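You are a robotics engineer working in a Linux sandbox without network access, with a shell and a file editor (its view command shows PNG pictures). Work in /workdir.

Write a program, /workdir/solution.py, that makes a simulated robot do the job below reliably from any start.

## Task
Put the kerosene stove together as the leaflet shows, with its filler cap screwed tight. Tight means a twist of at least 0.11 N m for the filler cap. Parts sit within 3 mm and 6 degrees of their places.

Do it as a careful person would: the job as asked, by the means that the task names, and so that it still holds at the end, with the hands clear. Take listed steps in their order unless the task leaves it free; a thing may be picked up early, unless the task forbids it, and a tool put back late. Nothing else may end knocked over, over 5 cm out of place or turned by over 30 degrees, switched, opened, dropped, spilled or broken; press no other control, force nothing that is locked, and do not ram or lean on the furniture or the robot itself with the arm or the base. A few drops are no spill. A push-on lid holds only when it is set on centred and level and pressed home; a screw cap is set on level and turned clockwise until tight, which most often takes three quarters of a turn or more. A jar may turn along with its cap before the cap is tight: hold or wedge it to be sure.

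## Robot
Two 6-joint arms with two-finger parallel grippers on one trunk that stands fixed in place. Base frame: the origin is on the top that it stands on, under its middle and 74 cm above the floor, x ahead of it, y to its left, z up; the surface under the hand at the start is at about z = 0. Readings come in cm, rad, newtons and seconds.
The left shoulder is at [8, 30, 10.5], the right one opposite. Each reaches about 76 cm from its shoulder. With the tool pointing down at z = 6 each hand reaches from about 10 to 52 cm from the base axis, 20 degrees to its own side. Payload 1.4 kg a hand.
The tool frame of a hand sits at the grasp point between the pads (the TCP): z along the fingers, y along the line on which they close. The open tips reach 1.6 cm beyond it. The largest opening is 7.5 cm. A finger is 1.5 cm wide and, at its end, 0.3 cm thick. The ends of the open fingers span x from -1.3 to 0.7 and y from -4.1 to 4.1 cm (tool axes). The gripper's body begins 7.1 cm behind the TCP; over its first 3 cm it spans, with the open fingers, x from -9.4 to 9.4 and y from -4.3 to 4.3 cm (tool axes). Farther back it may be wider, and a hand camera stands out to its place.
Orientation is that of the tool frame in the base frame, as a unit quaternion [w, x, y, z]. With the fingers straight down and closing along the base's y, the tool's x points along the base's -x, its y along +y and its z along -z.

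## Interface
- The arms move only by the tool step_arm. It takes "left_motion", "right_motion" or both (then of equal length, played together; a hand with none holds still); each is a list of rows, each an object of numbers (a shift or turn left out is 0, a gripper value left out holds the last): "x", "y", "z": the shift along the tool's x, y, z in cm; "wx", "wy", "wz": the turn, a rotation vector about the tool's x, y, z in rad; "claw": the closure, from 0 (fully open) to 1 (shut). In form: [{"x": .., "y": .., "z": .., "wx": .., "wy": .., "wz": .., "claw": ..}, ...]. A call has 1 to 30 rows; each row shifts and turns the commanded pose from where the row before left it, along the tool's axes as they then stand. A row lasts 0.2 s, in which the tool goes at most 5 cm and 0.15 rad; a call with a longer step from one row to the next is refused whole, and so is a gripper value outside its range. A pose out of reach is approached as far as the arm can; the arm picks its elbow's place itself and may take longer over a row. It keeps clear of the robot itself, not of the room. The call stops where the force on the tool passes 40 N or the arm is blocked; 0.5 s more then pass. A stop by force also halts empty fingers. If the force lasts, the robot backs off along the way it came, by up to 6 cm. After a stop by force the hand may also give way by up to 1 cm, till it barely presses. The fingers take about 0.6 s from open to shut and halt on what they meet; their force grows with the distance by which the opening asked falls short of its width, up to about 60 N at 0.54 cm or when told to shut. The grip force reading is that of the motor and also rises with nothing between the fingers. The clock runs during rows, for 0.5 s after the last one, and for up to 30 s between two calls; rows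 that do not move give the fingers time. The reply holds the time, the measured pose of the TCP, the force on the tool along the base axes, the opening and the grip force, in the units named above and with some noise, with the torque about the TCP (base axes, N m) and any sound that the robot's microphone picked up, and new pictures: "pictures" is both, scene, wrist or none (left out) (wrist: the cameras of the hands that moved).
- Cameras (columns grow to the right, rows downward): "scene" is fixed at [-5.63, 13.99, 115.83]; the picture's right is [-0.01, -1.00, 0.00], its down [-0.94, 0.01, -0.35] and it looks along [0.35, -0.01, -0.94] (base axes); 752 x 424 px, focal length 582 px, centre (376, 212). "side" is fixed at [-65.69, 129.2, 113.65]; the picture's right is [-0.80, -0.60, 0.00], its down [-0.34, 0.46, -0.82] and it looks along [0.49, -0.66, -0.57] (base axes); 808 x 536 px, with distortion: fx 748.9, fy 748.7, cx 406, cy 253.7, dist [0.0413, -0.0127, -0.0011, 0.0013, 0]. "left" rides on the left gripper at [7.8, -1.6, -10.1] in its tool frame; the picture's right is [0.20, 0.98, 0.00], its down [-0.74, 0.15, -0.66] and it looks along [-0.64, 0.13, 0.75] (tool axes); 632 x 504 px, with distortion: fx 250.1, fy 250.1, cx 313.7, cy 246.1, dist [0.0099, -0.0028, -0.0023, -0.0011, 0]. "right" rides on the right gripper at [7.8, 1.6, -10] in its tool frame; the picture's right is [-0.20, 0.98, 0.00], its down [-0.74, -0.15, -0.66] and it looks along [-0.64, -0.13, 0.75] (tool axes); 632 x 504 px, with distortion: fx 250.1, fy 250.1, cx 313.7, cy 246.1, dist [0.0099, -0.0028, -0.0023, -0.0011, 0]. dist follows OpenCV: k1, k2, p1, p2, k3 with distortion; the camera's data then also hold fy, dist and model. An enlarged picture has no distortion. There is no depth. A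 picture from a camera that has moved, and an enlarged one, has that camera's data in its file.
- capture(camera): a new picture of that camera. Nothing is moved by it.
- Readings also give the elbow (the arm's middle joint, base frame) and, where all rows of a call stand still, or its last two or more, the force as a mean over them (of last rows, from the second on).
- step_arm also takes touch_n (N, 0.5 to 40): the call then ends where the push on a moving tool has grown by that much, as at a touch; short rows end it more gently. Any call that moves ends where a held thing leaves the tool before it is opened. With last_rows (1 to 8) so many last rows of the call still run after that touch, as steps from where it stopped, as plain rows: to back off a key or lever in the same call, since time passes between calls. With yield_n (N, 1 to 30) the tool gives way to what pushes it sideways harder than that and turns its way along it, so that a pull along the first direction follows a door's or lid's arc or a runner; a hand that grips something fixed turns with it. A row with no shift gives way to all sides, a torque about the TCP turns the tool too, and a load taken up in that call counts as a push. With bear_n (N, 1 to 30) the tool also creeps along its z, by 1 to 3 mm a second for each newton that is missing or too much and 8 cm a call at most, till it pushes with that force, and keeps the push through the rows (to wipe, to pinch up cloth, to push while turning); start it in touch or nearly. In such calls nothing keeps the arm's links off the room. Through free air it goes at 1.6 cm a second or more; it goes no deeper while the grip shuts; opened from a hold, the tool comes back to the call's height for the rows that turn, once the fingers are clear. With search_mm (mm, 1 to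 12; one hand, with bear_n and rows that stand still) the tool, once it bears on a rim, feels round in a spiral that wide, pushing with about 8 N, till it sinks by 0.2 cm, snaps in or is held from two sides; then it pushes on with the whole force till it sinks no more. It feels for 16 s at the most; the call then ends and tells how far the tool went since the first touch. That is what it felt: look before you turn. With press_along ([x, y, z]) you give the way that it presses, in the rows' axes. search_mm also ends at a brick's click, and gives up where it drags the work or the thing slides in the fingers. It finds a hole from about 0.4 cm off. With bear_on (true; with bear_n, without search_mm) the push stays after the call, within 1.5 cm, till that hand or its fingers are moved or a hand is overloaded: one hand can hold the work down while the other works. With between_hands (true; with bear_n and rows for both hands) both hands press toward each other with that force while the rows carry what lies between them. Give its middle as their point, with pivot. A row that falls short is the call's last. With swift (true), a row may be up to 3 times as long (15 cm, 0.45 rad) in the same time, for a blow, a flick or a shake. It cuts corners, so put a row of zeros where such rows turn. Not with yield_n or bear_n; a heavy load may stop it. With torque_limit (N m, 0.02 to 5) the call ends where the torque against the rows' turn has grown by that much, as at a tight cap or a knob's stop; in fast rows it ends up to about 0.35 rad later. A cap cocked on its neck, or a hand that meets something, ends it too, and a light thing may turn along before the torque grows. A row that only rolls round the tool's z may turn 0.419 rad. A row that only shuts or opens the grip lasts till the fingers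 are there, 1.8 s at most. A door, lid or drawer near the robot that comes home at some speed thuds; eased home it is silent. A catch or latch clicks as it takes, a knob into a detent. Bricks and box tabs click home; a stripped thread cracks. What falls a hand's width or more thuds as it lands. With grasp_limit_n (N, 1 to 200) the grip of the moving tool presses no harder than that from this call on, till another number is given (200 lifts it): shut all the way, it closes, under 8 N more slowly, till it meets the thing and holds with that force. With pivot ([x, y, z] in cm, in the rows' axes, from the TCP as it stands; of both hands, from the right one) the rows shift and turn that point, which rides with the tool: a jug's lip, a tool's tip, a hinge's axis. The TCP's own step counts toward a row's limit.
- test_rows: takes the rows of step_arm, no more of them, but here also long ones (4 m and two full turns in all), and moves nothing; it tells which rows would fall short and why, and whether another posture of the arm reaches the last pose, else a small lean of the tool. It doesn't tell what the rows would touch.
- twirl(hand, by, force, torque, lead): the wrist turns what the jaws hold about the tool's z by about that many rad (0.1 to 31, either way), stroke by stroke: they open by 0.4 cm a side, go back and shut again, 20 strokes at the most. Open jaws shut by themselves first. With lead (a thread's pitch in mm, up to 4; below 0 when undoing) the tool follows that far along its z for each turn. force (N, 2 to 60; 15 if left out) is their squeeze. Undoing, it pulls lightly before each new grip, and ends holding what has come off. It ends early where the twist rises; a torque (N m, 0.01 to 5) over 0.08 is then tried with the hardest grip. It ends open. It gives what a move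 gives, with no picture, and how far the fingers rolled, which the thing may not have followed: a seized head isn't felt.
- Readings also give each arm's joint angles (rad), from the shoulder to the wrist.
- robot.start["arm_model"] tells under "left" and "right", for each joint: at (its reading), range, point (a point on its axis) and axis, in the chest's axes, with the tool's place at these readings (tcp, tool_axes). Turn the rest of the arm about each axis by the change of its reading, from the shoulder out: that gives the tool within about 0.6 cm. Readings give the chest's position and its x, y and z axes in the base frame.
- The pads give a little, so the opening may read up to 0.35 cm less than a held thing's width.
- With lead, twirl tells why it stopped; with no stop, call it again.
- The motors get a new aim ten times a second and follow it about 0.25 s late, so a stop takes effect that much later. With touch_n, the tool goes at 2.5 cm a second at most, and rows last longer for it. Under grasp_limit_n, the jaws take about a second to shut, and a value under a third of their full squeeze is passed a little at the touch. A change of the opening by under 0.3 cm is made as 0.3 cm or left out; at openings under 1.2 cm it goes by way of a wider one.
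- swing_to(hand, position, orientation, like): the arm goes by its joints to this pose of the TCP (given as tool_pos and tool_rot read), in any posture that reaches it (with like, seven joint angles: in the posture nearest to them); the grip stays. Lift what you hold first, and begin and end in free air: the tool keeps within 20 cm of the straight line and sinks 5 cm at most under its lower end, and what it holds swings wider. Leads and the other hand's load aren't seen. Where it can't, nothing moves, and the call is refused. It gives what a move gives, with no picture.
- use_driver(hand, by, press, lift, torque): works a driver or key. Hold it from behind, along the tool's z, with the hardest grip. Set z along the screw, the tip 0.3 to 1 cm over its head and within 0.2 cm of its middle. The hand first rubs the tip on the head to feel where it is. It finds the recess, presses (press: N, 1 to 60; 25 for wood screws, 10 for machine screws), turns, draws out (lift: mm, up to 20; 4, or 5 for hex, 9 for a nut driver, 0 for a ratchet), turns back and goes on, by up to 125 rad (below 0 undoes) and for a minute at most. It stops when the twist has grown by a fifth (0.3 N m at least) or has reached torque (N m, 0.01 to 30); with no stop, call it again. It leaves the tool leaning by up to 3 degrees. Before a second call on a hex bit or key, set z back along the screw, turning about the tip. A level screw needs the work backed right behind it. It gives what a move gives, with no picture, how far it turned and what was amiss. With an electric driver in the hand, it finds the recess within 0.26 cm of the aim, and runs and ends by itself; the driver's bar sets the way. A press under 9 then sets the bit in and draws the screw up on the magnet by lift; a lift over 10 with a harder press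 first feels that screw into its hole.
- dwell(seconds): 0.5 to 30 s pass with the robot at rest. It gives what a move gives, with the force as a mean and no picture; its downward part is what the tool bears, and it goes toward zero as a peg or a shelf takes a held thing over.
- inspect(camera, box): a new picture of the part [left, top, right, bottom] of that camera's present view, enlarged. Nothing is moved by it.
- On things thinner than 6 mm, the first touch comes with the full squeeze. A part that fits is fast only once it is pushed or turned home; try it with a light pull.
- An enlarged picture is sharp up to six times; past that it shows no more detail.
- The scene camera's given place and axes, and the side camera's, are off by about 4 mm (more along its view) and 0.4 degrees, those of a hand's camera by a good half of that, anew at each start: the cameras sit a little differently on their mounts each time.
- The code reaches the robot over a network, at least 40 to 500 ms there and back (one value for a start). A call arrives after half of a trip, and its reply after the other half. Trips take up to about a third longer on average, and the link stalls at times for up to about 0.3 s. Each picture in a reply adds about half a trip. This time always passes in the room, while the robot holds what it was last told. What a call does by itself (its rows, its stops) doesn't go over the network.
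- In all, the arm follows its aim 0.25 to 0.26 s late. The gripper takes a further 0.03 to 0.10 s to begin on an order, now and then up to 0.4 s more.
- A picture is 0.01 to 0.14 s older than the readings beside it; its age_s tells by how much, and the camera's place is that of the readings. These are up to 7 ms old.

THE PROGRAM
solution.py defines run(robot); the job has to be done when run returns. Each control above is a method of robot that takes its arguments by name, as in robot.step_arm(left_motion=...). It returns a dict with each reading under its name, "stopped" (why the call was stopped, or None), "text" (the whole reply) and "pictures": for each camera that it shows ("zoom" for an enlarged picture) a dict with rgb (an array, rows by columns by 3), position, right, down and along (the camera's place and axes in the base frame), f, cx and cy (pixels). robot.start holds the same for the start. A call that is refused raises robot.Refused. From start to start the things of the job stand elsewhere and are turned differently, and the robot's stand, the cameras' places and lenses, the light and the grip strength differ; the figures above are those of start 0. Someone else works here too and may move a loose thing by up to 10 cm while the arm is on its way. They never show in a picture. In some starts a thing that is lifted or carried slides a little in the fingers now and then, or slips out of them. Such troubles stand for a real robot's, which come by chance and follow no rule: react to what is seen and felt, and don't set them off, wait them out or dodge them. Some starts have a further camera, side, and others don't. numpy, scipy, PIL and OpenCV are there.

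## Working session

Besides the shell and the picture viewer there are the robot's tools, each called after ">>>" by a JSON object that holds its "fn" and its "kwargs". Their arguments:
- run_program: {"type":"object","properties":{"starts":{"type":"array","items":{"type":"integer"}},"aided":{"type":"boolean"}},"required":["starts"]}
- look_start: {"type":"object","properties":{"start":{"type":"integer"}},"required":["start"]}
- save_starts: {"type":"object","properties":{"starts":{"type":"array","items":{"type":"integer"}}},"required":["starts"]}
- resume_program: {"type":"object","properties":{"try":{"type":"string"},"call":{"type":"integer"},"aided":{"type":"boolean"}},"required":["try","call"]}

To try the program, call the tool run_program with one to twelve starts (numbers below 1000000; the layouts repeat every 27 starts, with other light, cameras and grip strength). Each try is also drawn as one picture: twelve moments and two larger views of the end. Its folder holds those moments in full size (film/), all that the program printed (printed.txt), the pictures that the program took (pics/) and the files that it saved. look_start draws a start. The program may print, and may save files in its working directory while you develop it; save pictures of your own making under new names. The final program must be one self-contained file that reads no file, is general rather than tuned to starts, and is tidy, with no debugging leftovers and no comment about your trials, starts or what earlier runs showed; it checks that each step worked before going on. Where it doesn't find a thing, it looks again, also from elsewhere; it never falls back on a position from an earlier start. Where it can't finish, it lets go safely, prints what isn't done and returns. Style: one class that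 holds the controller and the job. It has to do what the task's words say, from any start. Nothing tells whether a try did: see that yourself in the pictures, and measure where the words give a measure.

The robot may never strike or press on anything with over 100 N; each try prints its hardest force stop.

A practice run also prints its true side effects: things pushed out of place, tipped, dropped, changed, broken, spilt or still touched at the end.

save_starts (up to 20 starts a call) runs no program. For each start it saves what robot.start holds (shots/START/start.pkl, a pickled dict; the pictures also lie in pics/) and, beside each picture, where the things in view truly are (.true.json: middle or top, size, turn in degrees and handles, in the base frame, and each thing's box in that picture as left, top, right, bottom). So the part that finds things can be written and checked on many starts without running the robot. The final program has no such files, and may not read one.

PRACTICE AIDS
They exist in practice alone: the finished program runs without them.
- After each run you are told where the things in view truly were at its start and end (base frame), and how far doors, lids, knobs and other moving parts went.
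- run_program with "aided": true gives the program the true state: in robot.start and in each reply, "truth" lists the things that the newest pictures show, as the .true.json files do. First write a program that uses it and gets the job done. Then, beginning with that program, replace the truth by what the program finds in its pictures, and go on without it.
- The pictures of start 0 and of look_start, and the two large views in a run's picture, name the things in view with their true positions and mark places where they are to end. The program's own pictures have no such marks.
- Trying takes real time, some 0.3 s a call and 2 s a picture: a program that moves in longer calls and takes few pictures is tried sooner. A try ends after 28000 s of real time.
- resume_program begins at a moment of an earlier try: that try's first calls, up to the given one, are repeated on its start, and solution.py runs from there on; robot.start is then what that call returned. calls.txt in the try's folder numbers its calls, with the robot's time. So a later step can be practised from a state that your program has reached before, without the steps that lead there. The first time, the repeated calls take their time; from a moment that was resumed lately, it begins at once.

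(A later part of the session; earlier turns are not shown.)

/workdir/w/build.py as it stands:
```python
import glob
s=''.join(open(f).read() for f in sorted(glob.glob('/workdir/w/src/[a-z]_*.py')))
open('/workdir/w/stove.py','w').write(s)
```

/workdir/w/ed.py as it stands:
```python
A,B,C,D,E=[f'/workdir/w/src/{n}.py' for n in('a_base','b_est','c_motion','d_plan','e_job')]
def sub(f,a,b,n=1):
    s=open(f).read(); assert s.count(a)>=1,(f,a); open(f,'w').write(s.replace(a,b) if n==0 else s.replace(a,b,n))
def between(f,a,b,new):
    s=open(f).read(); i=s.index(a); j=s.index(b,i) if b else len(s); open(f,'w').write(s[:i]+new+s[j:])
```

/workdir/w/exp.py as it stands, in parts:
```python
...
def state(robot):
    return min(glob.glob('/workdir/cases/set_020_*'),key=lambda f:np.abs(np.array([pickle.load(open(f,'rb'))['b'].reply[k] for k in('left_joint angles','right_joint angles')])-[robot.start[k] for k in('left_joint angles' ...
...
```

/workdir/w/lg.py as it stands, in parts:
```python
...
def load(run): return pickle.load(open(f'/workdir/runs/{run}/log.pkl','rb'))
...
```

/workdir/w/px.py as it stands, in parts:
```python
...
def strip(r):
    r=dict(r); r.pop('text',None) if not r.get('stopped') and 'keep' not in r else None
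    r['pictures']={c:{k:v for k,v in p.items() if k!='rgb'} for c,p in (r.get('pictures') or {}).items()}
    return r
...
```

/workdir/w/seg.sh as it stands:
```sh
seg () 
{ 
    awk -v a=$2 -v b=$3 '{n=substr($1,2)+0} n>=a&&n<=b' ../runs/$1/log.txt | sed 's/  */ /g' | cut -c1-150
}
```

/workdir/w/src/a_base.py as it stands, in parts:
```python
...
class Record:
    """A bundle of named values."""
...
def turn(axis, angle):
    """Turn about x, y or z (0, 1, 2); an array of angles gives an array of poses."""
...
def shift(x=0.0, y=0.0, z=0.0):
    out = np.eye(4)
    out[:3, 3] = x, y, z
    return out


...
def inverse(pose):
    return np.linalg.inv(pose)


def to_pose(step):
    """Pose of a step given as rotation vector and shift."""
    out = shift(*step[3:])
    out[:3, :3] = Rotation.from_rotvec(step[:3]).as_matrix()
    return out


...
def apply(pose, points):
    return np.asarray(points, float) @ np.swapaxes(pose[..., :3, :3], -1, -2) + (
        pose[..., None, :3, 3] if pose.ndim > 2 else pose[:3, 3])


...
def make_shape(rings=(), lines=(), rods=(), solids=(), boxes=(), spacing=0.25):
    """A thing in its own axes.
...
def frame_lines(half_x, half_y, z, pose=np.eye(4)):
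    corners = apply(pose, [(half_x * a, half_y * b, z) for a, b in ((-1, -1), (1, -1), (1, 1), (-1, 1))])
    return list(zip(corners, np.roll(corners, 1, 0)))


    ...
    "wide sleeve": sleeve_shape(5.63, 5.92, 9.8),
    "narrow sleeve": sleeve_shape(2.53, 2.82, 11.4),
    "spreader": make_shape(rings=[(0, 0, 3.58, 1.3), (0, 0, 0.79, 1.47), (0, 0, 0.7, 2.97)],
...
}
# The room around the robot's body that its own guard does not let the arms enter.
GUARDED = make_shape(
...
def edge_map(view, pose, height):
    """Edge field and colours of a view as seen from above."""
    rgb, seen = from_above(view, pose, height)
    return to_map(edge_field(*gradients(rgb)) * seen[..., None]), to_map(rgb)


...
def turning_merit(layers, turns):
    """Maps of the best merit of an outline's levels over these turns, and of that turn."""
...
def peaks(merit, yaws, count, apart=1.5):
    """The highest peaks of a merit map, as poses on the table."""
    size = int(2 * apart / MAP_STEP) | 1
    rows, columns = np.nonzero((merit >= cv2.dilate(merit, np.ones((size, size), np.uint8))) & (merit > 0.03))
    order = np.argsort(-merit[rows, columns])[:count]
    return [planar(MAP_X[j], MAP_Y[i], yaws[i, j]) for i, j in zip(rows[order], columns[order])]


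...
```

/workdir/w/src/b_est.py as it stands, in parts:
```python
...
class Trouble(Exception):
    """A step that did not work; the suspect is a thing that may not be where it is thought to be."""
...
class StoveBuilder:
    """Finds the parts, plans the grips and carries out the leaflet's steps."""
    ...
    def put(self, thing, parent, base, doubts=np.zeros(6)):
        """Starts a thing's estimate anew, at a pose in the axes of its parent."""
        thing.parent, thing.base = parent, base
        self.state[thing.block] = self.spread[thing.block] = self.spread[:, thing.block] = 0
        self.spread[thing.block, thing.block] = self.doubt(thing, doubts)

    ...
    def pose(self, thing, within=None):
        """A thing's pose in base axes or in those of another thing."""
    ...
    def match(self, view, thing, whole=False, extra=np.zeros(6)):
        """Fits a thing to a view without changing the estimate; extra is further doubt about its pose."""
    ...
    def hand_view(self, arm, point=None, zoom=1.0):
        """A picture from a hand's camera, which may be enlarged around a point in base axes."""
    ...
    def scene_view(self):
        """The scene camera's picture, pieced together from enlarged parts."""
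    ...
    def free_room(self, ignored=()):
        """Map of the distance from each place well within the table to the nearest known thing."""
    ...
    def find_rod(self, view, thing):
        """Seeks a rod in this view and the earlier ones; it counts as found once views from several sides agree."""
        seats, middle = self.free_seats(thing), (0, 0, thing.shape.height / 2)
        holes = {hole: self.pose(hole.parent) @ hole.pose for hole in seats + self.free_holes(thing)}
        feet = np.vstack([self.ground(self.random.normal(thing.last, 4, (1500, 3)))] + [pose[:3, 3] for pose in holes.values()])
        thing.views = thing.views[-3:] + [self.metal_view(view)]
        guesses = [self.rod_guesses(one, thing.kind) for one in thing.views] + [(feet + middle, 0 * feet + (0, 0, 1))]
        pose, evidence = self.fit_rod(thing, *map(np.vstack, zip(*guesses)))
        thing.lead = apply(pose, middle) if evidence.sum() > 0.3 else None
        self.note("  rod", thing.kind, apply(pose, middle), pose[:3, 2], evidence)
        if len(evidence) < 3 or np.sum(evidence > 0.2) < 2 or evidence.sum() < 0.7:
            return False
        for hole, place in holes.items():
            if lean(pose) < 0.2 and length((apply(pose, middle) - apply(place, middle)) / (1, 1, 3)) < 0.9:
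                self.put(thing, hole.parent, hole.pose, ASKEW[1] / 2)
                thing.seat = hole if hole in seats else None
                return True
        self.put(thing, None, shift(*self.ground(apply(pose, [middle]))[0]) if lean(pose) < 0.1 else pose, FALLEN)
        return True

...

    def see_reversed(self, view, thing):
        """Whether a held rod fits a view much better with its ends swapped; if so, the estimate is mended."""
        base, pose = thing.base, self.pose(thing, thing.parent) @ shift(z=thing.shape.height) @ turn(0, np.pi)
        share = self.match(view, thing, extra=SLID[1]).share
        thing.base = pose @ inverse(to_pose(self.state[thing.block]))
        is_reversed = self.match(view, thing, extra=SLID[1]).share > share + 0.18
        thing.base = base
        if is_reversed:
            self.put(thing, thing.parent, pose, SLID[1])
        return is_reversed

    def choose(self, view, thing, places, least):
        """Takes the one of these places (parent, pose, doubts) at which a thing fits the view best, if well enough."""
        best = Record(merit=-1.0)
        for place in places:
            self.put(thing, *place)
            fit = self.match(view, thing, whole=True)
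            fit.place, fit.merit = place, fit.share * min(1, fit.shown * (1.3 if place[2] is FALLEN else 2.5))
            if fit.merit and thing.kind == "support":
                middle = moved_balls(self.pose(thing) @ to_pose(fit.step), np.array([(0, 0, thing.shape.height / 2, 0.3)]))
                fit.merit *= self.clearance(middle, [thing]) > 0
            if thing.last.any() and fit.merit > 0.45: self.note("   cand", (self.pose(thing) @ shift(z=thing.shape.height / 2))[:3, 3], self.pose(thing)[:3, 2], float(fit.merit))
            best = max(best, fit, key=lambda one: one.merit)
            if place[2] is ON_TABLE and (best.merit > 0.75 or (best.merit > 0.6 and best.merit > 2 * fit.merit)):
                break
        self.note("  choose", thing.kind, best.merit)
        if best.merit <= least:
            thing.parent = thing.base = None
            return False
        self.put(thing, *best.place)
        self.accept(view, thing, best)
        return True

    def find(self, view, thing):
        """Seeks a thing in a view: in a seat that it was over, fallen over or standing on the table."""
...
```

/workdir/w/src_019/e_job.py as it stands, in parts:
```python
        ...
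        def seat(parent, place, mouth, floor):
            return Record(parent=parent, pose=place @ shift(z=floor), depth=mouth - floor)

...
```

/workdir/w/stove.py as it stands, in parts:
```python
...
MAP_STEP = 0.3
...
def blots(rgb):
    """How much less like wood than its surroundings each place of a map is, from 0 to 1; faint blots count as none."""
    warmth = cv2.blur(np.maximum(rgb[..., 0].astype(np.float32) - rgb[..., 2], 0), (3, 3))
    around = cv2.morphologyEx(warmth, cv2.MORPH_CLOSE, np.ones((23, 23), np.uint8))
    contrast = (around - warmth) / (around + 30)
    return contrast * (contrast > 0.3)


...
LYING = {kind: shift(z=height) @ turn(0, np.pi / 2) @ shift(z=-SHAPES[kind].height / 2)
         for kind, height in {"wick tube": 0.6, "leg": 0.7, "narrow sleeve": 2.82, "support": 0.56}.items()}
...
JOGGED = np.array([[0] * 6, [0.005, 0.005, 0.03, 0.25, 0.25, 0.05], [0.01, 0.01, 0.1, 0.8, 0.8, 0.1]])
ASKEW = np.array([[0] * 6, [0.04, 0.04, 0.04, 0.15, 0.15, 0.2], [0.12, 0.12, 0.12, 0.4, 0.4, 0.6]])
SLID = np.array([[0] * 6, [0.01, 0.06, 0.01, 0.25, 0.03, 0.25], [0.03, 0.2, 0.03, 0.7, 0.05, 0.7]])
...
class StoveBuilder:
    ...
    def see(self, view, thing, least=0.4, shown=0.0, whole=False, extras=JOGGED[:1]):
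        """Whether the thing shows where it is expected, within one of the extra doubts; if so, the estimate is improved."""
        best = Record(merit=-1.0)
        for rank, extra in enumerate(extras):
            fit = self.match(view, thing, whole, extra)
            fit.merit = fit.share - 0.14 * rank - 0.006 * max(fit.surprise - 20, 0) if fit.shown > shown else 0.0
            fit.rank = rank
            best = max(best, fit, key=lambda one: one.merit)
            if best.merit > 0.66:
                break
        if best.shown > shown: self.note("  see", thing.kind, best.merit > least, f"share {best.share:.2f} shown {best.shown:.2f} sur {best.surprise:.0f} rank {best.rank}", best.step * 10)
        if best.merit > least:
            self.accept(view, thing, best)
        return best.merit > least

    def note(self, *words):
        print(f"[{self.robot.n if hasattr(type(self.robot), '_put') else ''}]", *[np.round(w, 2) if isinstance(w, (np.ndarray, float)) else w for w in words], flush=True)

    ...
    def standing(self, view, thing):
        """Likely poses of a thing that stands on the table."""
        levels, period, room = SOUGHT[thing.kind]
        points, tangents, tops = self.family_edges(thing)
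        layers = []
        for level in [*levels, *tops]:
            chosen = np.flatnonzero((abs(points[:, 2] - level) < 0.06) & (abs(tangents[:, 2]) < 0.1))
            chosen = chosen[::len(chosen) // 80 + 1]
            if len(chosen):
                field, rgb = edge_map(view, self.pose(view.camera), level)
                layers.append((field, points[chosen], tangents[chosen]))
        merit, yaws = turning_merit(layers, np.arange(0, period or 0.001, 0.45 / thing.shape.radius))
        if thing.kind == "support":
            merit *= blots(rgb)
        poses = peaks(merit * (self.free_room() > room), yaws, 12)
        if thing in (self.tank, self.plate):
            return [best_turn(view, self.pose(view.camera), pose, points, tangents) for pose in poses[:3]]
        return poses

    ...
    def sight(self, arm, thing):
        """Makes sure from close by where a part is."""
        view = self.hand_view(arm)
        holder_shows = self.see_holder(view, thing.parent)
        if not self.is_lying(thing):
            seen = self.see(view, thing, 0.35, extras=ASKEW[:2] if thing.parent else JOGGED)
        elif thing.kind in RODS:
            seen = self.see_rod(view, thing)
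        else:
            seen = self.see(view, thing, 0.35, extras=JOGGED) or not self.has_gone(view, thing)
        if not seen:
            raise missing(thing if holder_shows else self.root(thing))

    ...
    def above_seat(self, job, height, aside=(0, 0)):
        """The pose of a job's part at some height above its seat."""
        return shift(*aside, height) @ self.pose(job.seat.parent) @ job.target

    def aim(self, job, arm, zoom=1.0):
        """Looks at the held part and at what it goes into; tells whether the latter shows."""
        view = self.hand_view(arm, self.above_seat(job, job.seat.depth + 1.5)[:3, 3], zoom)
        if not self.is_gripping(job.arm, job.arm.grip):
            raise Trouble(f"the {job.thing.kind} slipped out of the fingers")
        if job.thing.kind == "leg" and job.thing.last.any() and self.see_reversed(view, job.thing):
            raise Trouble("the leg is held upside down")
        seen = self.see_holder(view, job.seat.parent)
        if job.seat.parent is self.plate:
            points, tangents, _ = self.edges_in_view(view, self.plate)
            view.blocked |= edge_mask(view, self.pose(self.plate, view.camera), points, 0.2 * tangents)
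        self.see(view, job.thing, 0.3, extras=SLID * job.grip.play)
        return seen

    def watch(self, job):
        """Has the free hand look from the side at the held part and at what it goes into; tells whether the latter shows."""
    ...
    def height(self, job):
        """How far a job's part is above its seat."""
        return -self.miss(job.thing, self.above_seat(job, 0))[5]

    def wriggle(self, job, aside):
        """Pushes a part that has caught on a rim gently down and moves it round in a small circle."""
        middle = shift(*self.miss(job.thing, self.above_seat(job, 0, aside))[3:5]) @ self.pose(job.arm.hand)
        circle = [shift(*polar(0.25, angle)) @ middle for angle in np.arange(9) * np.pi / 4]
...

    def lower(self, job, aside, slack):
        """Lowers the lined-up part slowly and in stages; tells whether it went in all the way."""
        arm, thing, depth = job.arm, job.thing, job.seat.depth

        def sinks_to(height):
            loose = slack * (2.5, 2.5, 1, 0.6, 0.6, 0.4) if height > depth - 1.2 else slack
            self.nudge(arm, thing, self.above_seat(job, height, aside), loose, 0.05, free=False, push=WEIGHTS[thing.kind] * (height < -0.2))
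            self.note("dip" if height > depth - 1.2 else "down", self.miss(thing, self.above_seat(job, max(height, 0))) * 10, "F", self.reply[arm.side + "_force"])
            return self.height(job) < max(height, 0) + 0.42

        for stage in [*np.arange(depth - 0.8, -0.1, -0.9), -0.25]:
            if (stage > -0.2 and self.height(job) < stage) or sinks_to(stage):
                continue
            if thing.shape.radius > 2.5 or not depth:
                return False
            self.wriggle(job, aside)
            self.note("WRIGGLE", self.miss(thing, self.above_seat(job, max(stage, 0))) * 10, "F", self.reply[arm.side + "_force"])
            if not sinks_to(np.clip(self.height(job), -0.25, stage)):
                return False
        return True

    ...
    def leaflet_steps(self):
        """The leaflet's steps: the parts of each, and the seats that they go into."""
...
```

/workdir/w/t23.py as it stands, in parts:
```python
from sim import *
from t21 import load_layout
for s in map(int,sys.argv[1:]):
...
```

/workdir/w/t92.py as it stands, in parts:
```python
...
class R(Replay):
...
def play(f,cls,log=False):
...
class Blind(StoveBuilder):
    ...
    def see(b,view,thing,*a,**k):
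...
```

```bash
cd /workdir/w && python3 - <<'EOF'
from ed import *
sub(E,'''        """Lowers the lined-up part slowly and in stages; tells whether it went in all the way."""
        arm, thing, depth = job.arm, job.thing, job.seat.depth
''','''        """Lowers the lined-up part slowly and in stages; tells whether it went in all the way.

        The plate gives way a little under a support that has caught on its slot's rim, so that has to sink well beyond.
        """
        arm, thing, depth, caught = job.arm, job.thing, job.seat.depth, np.inf
''')
sub(E,"""            self.wriggle(job, aside)
""","""            caught = self.height(job)
            self.wriggle(job, aside)
""")
sub(E,"""                return False
        return True

    def set_in""","""                return False
        return job.seat.parent is not self.plate or self.height(job) < caught - 0.45

    def set_in""")
sub(E,"""            seen = self.see(view, thing, 0.35, extras=ASKEW[:2] if thing.parent else JOGGED)
""","""            seen = self.see(view, thing, 0.35, extras=ASKEW[:2] if thing.parent else JOGGED)
            seen = seen or (thing.parent and holder_shows and not arm.shunned)
""")
EOF
python3 build.py; cat > t95.py <<'EOF'
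from t92 import *
PEG=make_shape(rings=[(0,0,.7,.6)],rods=[(0,0,.7,.7,1.3),(0,0,.4,-.15,.5),(0,0,.3,-.35,-.25)],solids=[(0,0,0,.7,.6,14),(0,0,0,.25,-.6,1)],spacing=0.04)
PEG.points,PEG.tangents=PEG.points[::5],PEG.tangents[::5]
def peg(b,view,th):
    shape,th.shape=th.shape,PEG
    f=b.match(view,th,extra=SLID[2]*(1,.3,1,1,1,1)); th.shape=shape
    return f
if sys.argv[1]=='a':
  for f in sorted(glob.glob(f'/workdir/legstates/aim_*.pkl')):
    d=pickle.load(open(f,'rb')); b=d['b']; n=d['n']; job=d['job']; th=job.thing
    if th.kind!='leg': continue
    b.robot=R(d['run'],n)
    view=b.hand_view(d['arm'],b.above_seat(job,job.seat.depth+1.5)[:3,3],d['zoom']); f1=peg(b,view,th)
    print(n,'own' if d['arm'] is job.arm else 'W',round(d['zoom'],1),'%.2f %.2f'%(f1.share,f1.shown),end=' ;; ')
else:
  res={}
  class P(StoveBuilder):
    def before_watch(b,job): pass
    def begin(b,job): job.grip.play=np.ones(6)
    def aim(b,job,arm,zoom):
        n=b.robot.n; view=b.hand_view(arm,b.above_seat(job,job.seat.depth+1.5)[:3,3],zoom); b.robot.n=n
        res.setdefault((arm is job.arm,zoom>1.9),[]).append(round(peg(b,view,job.thing).share,2))
        return super().aim(job,arm,zoom)
  for f in sorted(glob.glob('/workdir/states/leg*')):
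    if 'start68' not in f: play(f,P)
  for k,v in res.items(): print(k,len(v),np.sort(v)[::-1][:25])
EOF
(python3 t95.py b > /tmp/a.txt 2>&1 &); python3 t95.py a; sleep 45; echo; cat /tmp/a.txt
```

```text
362 own 1.0 0.67 1.00 ;; 441 own 1.0 0.57 1.00 ;; 443 own 2 0.54 1.00 ;; 461 own 1.0 0.22 1.00 ;; 463 own 2 0.80 1.00 ;; 465 W 1.4 0.45 1.00 ;; 466 W 3.7 0.17 1.00 ;; 481 own 2 0.39 1.00 ;; 484 W 1.3 0.63 1.00 ;; 485 W 3.5 0.52 1.00 ;; 496 own 2 0.43 1.00 ;; 499 W 1.3 0.72 1.00 ;; 500 W 3.4 0.43 1.00 ;; 511 own 2 0.43 1.00 ;; 521 own 2 0.41 1.00 ;; 523 W 1.4 0.56 1.00 ;; 524 W 3.7 0.53 1.00 ;; 536 own 2 0.43 1.00 ;; 543 own 2 0.37 1.00 ;; 554 own 2 0.41 1.00 ;; 579 own 1.0 0.14 1.00 ;; 581 own 2 0.41 1.00 ;; 584 W 1.4 0.50 1.00 ;; 585 W 3.6 0.56 1.00 ;; 600 own 2 0.40 1.00 ;; 602 W 1.3 0.60 1.00 ;; 622 own 1.0 0.00 0.00 ;; 624 own 2 0.00 0.00 ;; 650 own 1.0 0.61 1.00 ;; 652 own 2 0.50 1.00 ;; 674 own 1.0 0.46 1.00 ;; 676 own 2 0.37 1.00 ;; 678 W 1.5 0.44 1.00 ;; 679 W 3.8 0.46 1.00 ;; 
(True, False) 67 [1.   0.91 0.83 0.82 0.8  0.77 0.77 0.74 0.74 0.74 0.72 0.71 0.71 0.7  0.7  0.69 0.69 0.68 0.68 0.67 0.67 0.67 0.66 0.66 0.65]
(True, np.True_) 73 [0.85 0.81 0.79 0.76 0.75 0.7  0.69 0.69 0.68 0.68 0.67 0.67 0.67 0.67 0.67 0.66 0.66 0.65 0.64 0.64 0.63 0.62 0.62 0.62 0.61]
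(False, np.False_) 3 [0.56 0.45 0.38]
(False, np.True_) 5 [0.66 0.57 0.5  0.31 0.21]
```

```bash
cd /workdir/w && . ./seg.sh; seg 025_start68 466 560 | grep "down" | cut -c1-60 | awk '{printf "%s ", $8}' ; echo; python3 - <<'EOF'
import re
s=open('t95.py').read()
a=s.index('PEG=make'); b=s.index("if sys.argv[1]=='a'")
s=s[:a]+'''PEG=make_shape(rods=[(0,0,.4,13.55,14.0),(0,0,.33,14.15,14.2),(0,0,.26,14.33,14.38),(0,0,.19,14.5,14.55)],solids=[(0,0,0,.7,.1,13.45)],spacing=0.02)
def peg(b,view,th):
    with contextlib.redirect_stdout(io.StringIO()):
        st=b.state.copy(),b.spread.copy(); ok=b.see(view,th,.3,extras=SLID)
    shape,base=th.shape,th.base; th.shape=PEG
    f0=b.match(view,th)
    th.base=b.pose(th,th.parent)@shift(z=13.52)@turn(0,np.pi)@inverse(to_pose(b.state[th.block]))
    f=b.match(view,th); th.shape,th.base=shape,base; b.state,b.spread=st
    f.shown=f0.share if f0.shown else -1
    return f
'''+s[b:]
s=s.replace("append(round(peg(b,view,job.thing).share,2))","append((lambda f:(round(float(f.share),2),round(float(f.shown),2)))(peg(b,view,job.thing)))").replace("np.sort(v)[::-1][:25]","sorted(v)[::-1][:12]")
open('t95.py','w').write(s)
EOF
(python3 t95.py b > /tmp/a.txt 2>&1 &); python3 t95.py a; sleep 45; echo; cat /tmp/a.txt
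```

```text
-0.07 -0.71 -0.59 1.15 -0.28 0.21 0.31 0.2 -0.03 -0.49] -0.85 -0.05 1.1 -0.18 -0.22 
362 own 1.0 0.00 -1.00 ;; 441 own 1.0 0.17 -1.00 ;; 443 own 2 0.00 -1.00 ;; 461 own 1.0 0.00 -1.00 ;; 463 own 2 0.63 -1.00 ;; 465 W 1.4 0.39 0.00 ;; 466 W 3.7 0.50 -1.00 ;; 481 own 2 0.80 -1.00 ;; 484 W 1.3 0.21 0.00 ;; 485 W 3.5 0.00 -1.00 ;; 496 own 2 0.75 -1.00 ;; 499 W 1.3 0.08 0.16 ;; 500 W 3.4 0.67 -1.00 ;; 511 own 2 0.70 -1.00 ;; 521 own 2 0.69 -1.00 ;; 523 W 1.4 0.00 0.22 ;; 524 W 3.7 0.00 -1.00 ;; 536 own 2 0.85 -1.00 ;; 543 own 2 0.80 -1.00 ;; 554 own 2 0.64 -1.00 ;; 579 own 1.0 0.59 -1.00 ;; 581 own 2 0.72 -1.00 ;; 584 W 1.4 0.29 0.16 ;; 585 W 3.6 0.50 -1.00 ;; 600 own 2 0.64 -1.00 ;; 602 W 1.3 0.25 0.00 ;; 622 own 1.0 0.00 0.32 ;; 624 own 2 0.00 -1.00 ;; 650 own 1.0 0.00 -1.00 ;; 652 own 2 0.00 -1.00 ;; 674 own 1.0 0.04 -1.00 ;; 676 own 2 0.17 -1.00 ;; 678 W 1.5 0.50 0.58 ;; 679 W 3.8 0.08 -1.00 ;; 
(True, False) 67 [(0.17, -1.0), (0.13, -1.0), (0.08, -1.0), (0.08, -1.0), (0.0, -1.0), (0.0, -1.0), (0.0, -1.0), (0.0, -1.0), (0.0, -1.0), (0.0, -1.0), (0.0, -1.0), (0.0, -1.0)]
(True, np.True_) 73 [(0.17, -1.0), (0.0, -1.0), (0.0, -1.0), (0.0, -1.0), (0.0, -1.0), (0.0, -1.0), (0.0, -1.0), (0.0, -1.0), (0.0, -1.0), (0.0, -1.0), (0.0, -1.0), (0.0, -1.0)]
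(False, np.False_) 3 [(0.4, -1.0), (0.0, 0.77), (0.0, -1.0)]
(False, np.True_) 5 [(0.03, -1.0), (0.0, -1.0), (0.0, -1.0), (0.0, -1.0), (0.0, -1.0)]
```

```bash
cd /workdir/w && python3 - <<'EOF'
from ed import *
between(B,"    def see_reversed(","    def choose(",'''    def see_reversed(self, view, leg):
        """Whether a view shows the peg at the end of a held leg that is taken for its foot; if so, the estimate is mended."""
        is_reversed = self.match(view, Record(**{**vars(leg), "shape": PEG_BELOW})).share > 0.45
        if is_reversed:
            self.put(leg, leg.parent, self.pose(leg, leg.parent) @ shift(z=13.52) @ turn(0, np.pi), SLID[1] / 2)
        return is_reversed

''')
sub(A,"""# The room around the robot's body""","""PEG_BELOW = make_shape(rods=[(0, 0, 0.4, -0.48, -0.03), (0, 0, 0.33, -0.68, -0.63), (0, 0, 0.26, -0.86, -0.81),
                             (0, 0, 0.19, -1.03, -0.98)], solids=[(0, 0, 0, 0.15, -1.2, 0)], spacing=0.02)
# The room around the robot's body""")
sub(E,"""        if job.thing.kind == "leg" and job.thing.last.any() and self.see_reversed(view, job.thing):
            raise Trouble("the leg is held upside down")
""","")
sub(E,"""        self.see(view, job.thing, 0.3, extras=SLID * job.grip.play)
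""","""        self.see(view, job.thing, 0.3, extras=SLID * job.grip.play)
        if job.thing.kind == "leg" and job.thing.last.any() and arm is job.arm and self.see_reversed(view, job.thing):
            raise Trouble("the leg is held upside down")
""")
EOF
cat ed.py; grep -n "def see_reversed" -A9 src/b_est.py | tail -4; sed -n '/^def from_above/,/^def level_merit/p' src/a_base.py; grep -n "^MAP_" src/a_base.py
```

```text
A,B,C,D,E=[f'/workdir/w/src/{n}.py' for n in('a_base','b_est','c_motion','d_plan','e_job')]
def sub(f,a,b,n=1):
    s=open(f).read(); assert s.count(a)>=1,(f,a); open(f,'w').write(s.replace(a,b) if n==0 else s.replace(a,b,n))
def between(f,a,b,new):
    s=open(f).read(); i=s.index(a); j=s.index(b,i) if b else len(s); open(f,'w').write(s[:i]+new+s[j:])
585-
586-    def choose(self, view, thing, places, least):
587-        """Takes the one of these places (parent, pose, doubts) at which a thing fits the view best, if well enough."""
588-        best = Record(merit=-1.0)
def from_above(view, pose, height):
    """A view's picture as a map of the level at this height, at twice the maps' resolution."""
    x, y = np.meshgrid(*(np.linspace(axis[0] - MAP_STEP / 4, axis[-1] + MAP_STEP / 4, len(axis) // 4)
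                         for axis in (MAP_X, MAP_Y)))
    size = 2 * len(MAP_X), 2 * len(MAP_Y)
    points = apply(inverse(pose), np.dstack([x, y, np.full_like(x, height)]))
    well_seen = (points[..., 2] > 0.5 * length(points[..., :2])) & (pose[2, 3] > 0.35 * length(points))
    pixels = np.where(well_seen[..., None], project(view, points), -1e5)
    grid = np.dstack(np.meshgrid(*(np.linspace(0, coarse - 1, fine) for coarse, fine in zip(x.shape[::-1], size))))
    pixels = pick_pixels(pixels.astype(np.float32), grid)
    return pick_pixels(view.rgb, pixels), cv2.erode(pick_pixels(np.uint8(~view.blocked), pixels), np.ones((7, 7), np.uint8))


def to_map(image):
    return cv2.resize(image, (len(MAP_X), len(MAP_Y)), interpolation=cv2.INTER_AREA)


def edge_map(view, pose, height):
    """Edge field and colours of a view as seen from above."""
    rgb, seen = from_above(view, pose, height)
    return to_map(edge_field(*gradients(rgb)) * seen[..., None]), to_map(rgb)


def level_merit(field, points, tangents, yaw):
676:MAP_STEP = 0.3
677:MAP_X, MAP_Y = np.arange(-18, 90, MAP_STEP), np.arange(-96, 96, MAP_STEP)
678:MAP_PLACES = np.dstack(np.meshgrid(MAP_X, MAP_Y))
```

```bash
cd /workdir/w && python3 build.py && sed -n '/^def metal_hues/,/^MAP_STEP/p;/^def blots/,/^def best_turn/p' src/a_base.py; ls ../cases | grep -c . ; timeout 500 python3 mk.py 025_start69; ls ../cases | grep "025_"; cat smoke.py | head -40
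```

```text
def metal_hues(rgb, wood):
    """How much each pixel has the hue of steel and that of brass, from 0 to 1; wood are pixels of the bare table."""
    hues = -np.diff(np.log(cv2.GaussianBlur(rgb.astype(np.float32), (0, 0), 1.3) + 6))
    red, yellow = cv2.split(hues - np.median(pick_pixels(hues, wood[None])[0], 0))
    return np.clip(np.dstack([(np.minimum(-red, -yellow) - 0.07) / 0.1 * (red > -0.7),
                              (yellow - 0.1) / 0.15 * (red > -0.4)]), 0, 1)


MAP_STEP = 0.3
def blots(rgb):
    """How much less like wood than its surroundings each place of a map is, from 0 to 1; faint blots count as none."""
    warmth = cv2.blur(np.maximum(rgb[..., 0].astype(np.float32) - rgb[..., 2], 0), (3, 3))
    around = cv2.morphologyEx(warmth, cv2.MORPH_CLOSE, np.ones((23, 23), np.uint8))
    contrast = (around - warmth) / (around + 30)
    return contrast * (contrast > 0.3)


def best_turn(view, camera, pose, points, tangents):
166
025_start69 589 590
find_025_start69_047.pkl
find_025_start69_357.pkl
find_025_start69_359.pkl
find_025_start69_384.pkl
find_025_start69_402.pkl
"""smoke test: survey on a recorded run, then seek each kind that can lie"""
from dbg import *
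import io,contextlib
b=StoveBuilder(Replay(sys.argv[1] if len(sys.argv)>1 else '018_start3'))
for a in b.arms: b.unfold(a)
v=b.scene_view(); b.scene_view=lambda: v
with contextlib.redirect_stdout(io.StringIO()): b.survey()
print(all(map(b.known,b.things)))
for t in (b.wicks[0],b.legs[0],b.narrow,b.supports[0]):
    b.lose(t); t0=time.time(); print(t.kind,b.find(v,t),time.time()-t0)
with contextlib.redirect_stdout(io.StringIO()): b.survey(b.drum)
from sim import Fake
t=b.legs[0]
for _ in range(3): print(b.find(v,t),t.parent and t.parent.kind); 
F=b.robot=Fake(b,pickle.load(open('../shots/3/start.pkl','rb'))); b.reply=F.r()
b.see=lambda *a,**k: True; b.has_gone=lambda *a: False; b.see_around=lambda *a: [1]
b.note=lambda *a: print(*a) if a[0] in('=====','TROUBLE','WATCH') else None
b.lose(t); fr=b.find_rod; sr=b.see_rod; n=[0]
def find_rod(v,t):
    fr(v,t); n[0]+=1
    if n[0]%2: return False
    b.put(t,None,getattr(t,'was',planar(22,56,1.)@LYING['leg']),FALLEN); return True
def see_rod(v,t): p=b.pose(t); sr(v,t); b.put(t,None,p,FALLEN); return True
b.find_rod=find_rod; b.see_rod=see_rod; tk=b.take
def take(job): F.width=job.grip.width; tk(job); job.thing.was=job.target
b.take=take; b.complete([t],b.steps[6][1]); print('ok',t.seat is not None)
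```

```bash
cd /workdir/w && cat > t96.py <<'EOF'
from t92 import *
import cv2
for nm in('Missing',): setattr(stove,nm,Trouble)
def lying2(self,view,thing):
    rest=LYING[thing.kind]
    frame=make_shape(lines=frame_lines(*apply(rest,thing.shape.hull).max(0)[:2],0),spacing=0.4)
    field,rgb=edge_map(view,self.pose(view.camera),rest[2,3])
    merit,yaws=turning_merit([(field,frame.points,frame.tangents)],np.arange(0,np.pi,0.45/frame.radius))
    warmth=cv2.blur(np.maximum(rgb[...,0].astype(np.float32)-rgb[...,2],0),(3,3))
    around=cv2.morphologyEx(warmth,cv2.MORPH_CLOSE,np.ones((45,45),np.uint8)); c=(around-warmth)/(around+30)
    merit*=c*(c>.3)
    return [pose@turn(2,end)@rest for pose in peaks(merit*(self.free_room()>1),yaws,8) for end in (0,np.pi)]
l0=StoveBuilder.lying
for f in sorted(glob.glob('/workdir/cases/find_*.pkl')):
    out=''
    for v in (l0,lying2):
        StoveBuilder.lying=v
        try:
            d=pickle.load(open(f,'rb')); b=d['b']; th=d['thing']
            if th.kind!='narrow sleeve': break
            if not hasattr(b,'steps'): b.steps=b.leaflet_steps()
            if d['camera'] is b.scene: b.robot=R(d['run'],d['n']-10); view=b.scene_view()
            else:
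                b.robot=R(d['run'],d['n']-1); view=b.hand_view([a for a in b.arms if a.camera is d['camera']][0])
            log=io.StringIO()
            with contextlib.redirect_stdout(log): r=b.find(view,th)
            out+=f" | {log.getvalue().split()[-1]} {np.round(apply(b.pose(th),(0,0,5.7)),0) if r else ''}"
        except Exception as e: out+=repr(e)[:60]
    if out: print(os.path.basename(f)[5:-4],'S' if d['camera'] is b.scene else 'h',out)
EOF
python3 t96.py; sed -n '/^def peaks/,/^def paint/p' src/a_base.py
```

```text
019_start22_216 S  | 0.8 [ 16. -57.   3.] | 0.8 [ 16. -57.   3.]
019_start22_218 h  | 0.5  | 0.5 
019_start22_234 h  | 0.39  | 0.27 
019_start22_250 h  | 0.4  | 0.53 [ 16. -59.   3.]
019_start4_265 S  | 0.67 [55. -3.  3.] | 0.67 [55. -3.  3.]
019_start4_268 h  | 0.4  | 0.37 
019_start4_286 h  | 0.34  | 0.82 [56. -3.  3.]
020_start14_054 S  | 0.9 [38.  0.  6.] | 0.9 [38.  0.  6.]
020_start23_058 S  | 0.73 [64. 14.  3.] | 0.73 [64. 14.  3.]
020_start5_359 S  | 0.71 [ -4. -86.   3.] | 0.25 
025_start69_357 S  | 0.26  | 0.26 
025_start69_359 h  | 0.73 [ 43. -57.   2.] | 0.18 
025_start69_384 h  | 0.8 [ 41. -56.   2.] | 0.09 
025_start69_402 h  | 0.45  | 0.24 
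def peaks(merit, yaws, count, apart=1.5):
    """The highest peaks of a merit map, as poses on the table."""
    size = int(2 * apart / MAP_STEP) | 1
    rows, columns = np.nonzero((merit >= cv2.dilate(merit, np.ones((size, size), np.uint8))) & (merit > 0.03))
    order = np.argsort(-merit[rows, columns])[:count]
    return [planar(MAP_X[j], MAP_Y[i], yaws[i, j]) for i, j in zip(rows[order], columns[order])]


def paint(mask, points, value):
```

```bash
cd /workdir/w && python3 - <<'EOF'
from ed import *
sub(A,'''def blots(rgb):
    """How much less like wood than its surroundings each place of a map is, from 0 to 1; faint blots count as none."""''','''def blots(rgb, size):
    """How much less like wood than their surroundings a map's patches up to this size are, from 0 (faintly) to 1."""''')
sub(A,"cv2.MORPH_CLOSE, np.ones((23, 23), np.uint8))","cv2.MORPH_CLOSE, np.ones([int((size + 3) / MAP_STEP) | 1] * 2, np.uint8))")
sub(B,"""            merit *= blots(rgb)
        poses""","""            merit *= blots(rgb, thing.shape.height)
        poses""")
sub(B,"""        if thing.kind == "support":
            merit *= blots(rgb)
""","""        merit *= blots(rgb, thing.shape.height)
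""")
EOF
cat > strip.py <<'EOF'
"""writes clean.py: stove.py without the log lines"""
import re
s=open('/workdir/w/stove.py').read()
s=re.sub(r"    def note\(self.*\n.*\n\n","",s)
L=[l for l in s.split('\n') if not re.match(r"\s*(if .*: )?self\.note\(",l) and 'fit.rank = rank' not in l and not l.strip().startswith('felt = ')]
s='\n'.join(L); assert 'note(' not in s
open('/workdir/w/clean.py','w').write(s); compile(s,'clean','exec'); print(len(L),'lines; longest',max(map(len,L)))
EOF
python3 build.py && python3 strip.py && python3 -m pyflakes clean.py; python3 smoke.py 2>&1 | tail -4 && python3 t23.py 3 2>&1 | tail -2
```

```text
2252 lines; longest 144
True None
===== leg left 3.4512771725332967 tilt 1.35 w 1.4 t 10.599999999999998 
WATCH [ -7.673 -19.238  15.428]
ok True
===== support left 5.735191932141958 tilt 0.65 w 1.12 t 695.400000000013 
The stove is put together.
python3.13: No module named pyflakes
```

```bash
cd /workdir/w && python3 build.py && python3 smoke.py 2>&1 | tail -5 && python3 t23.py 3 2>&1 | tail -5 && cat /workdir/solution.py && wc -l src/*.py
```

```text
[]   rod leg [27.93 19.77  7.39] [-0.16 -0.38  0.91] [0.22 0.22 0.22 0.22]
True None
===== leg left 3.4512771725332967 tilt 1.35 w 1.4 t 10.599999999999998 
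WATCH [ -7.673 -19.238  15.428]
ok True
===== plate left 3.7167785051895663 tilt 0.5 w 5.95 t 573.5999999999985 
===== support left 3.452197423855671 tilt 0.75 w 1.12 t 604.4000000000015 
===== support left 5.348690404882095 tilt 0.65 w 4.3 t 652.600000000007 
===== support left 5.735191932141958 tilt 0.65 w 1.12 t 695.400000000013 
The stove is put together.
import sys,time,traceback; sys.path.insert(0,'/workdir/w')
from stove import *
from px import Proxy
np.set_printoptions(suppress=True,linewidth=200)
def run(robot):
    so=sys.stdout; sys.stdout=open('log.txt','w')
    import shutil; shutil.copy('/workdir/w/stove.py','stove_used.py')
    b=StoveBuilder(Proxy(robot))
    try: b.build()
    except Exception: traceback.print_exc(file=sys.stdout); so.write('EXCEPTION\n')
    finally: print('cpu',time.process_time()); sys.stdout.flush(); sys.stdout=so
   760 src/a_base.py
   639 src/b_est.py
   154 src/c_motion.py
   249 src/d_plan.py
   476 src/e_job.py
  2278 total
```

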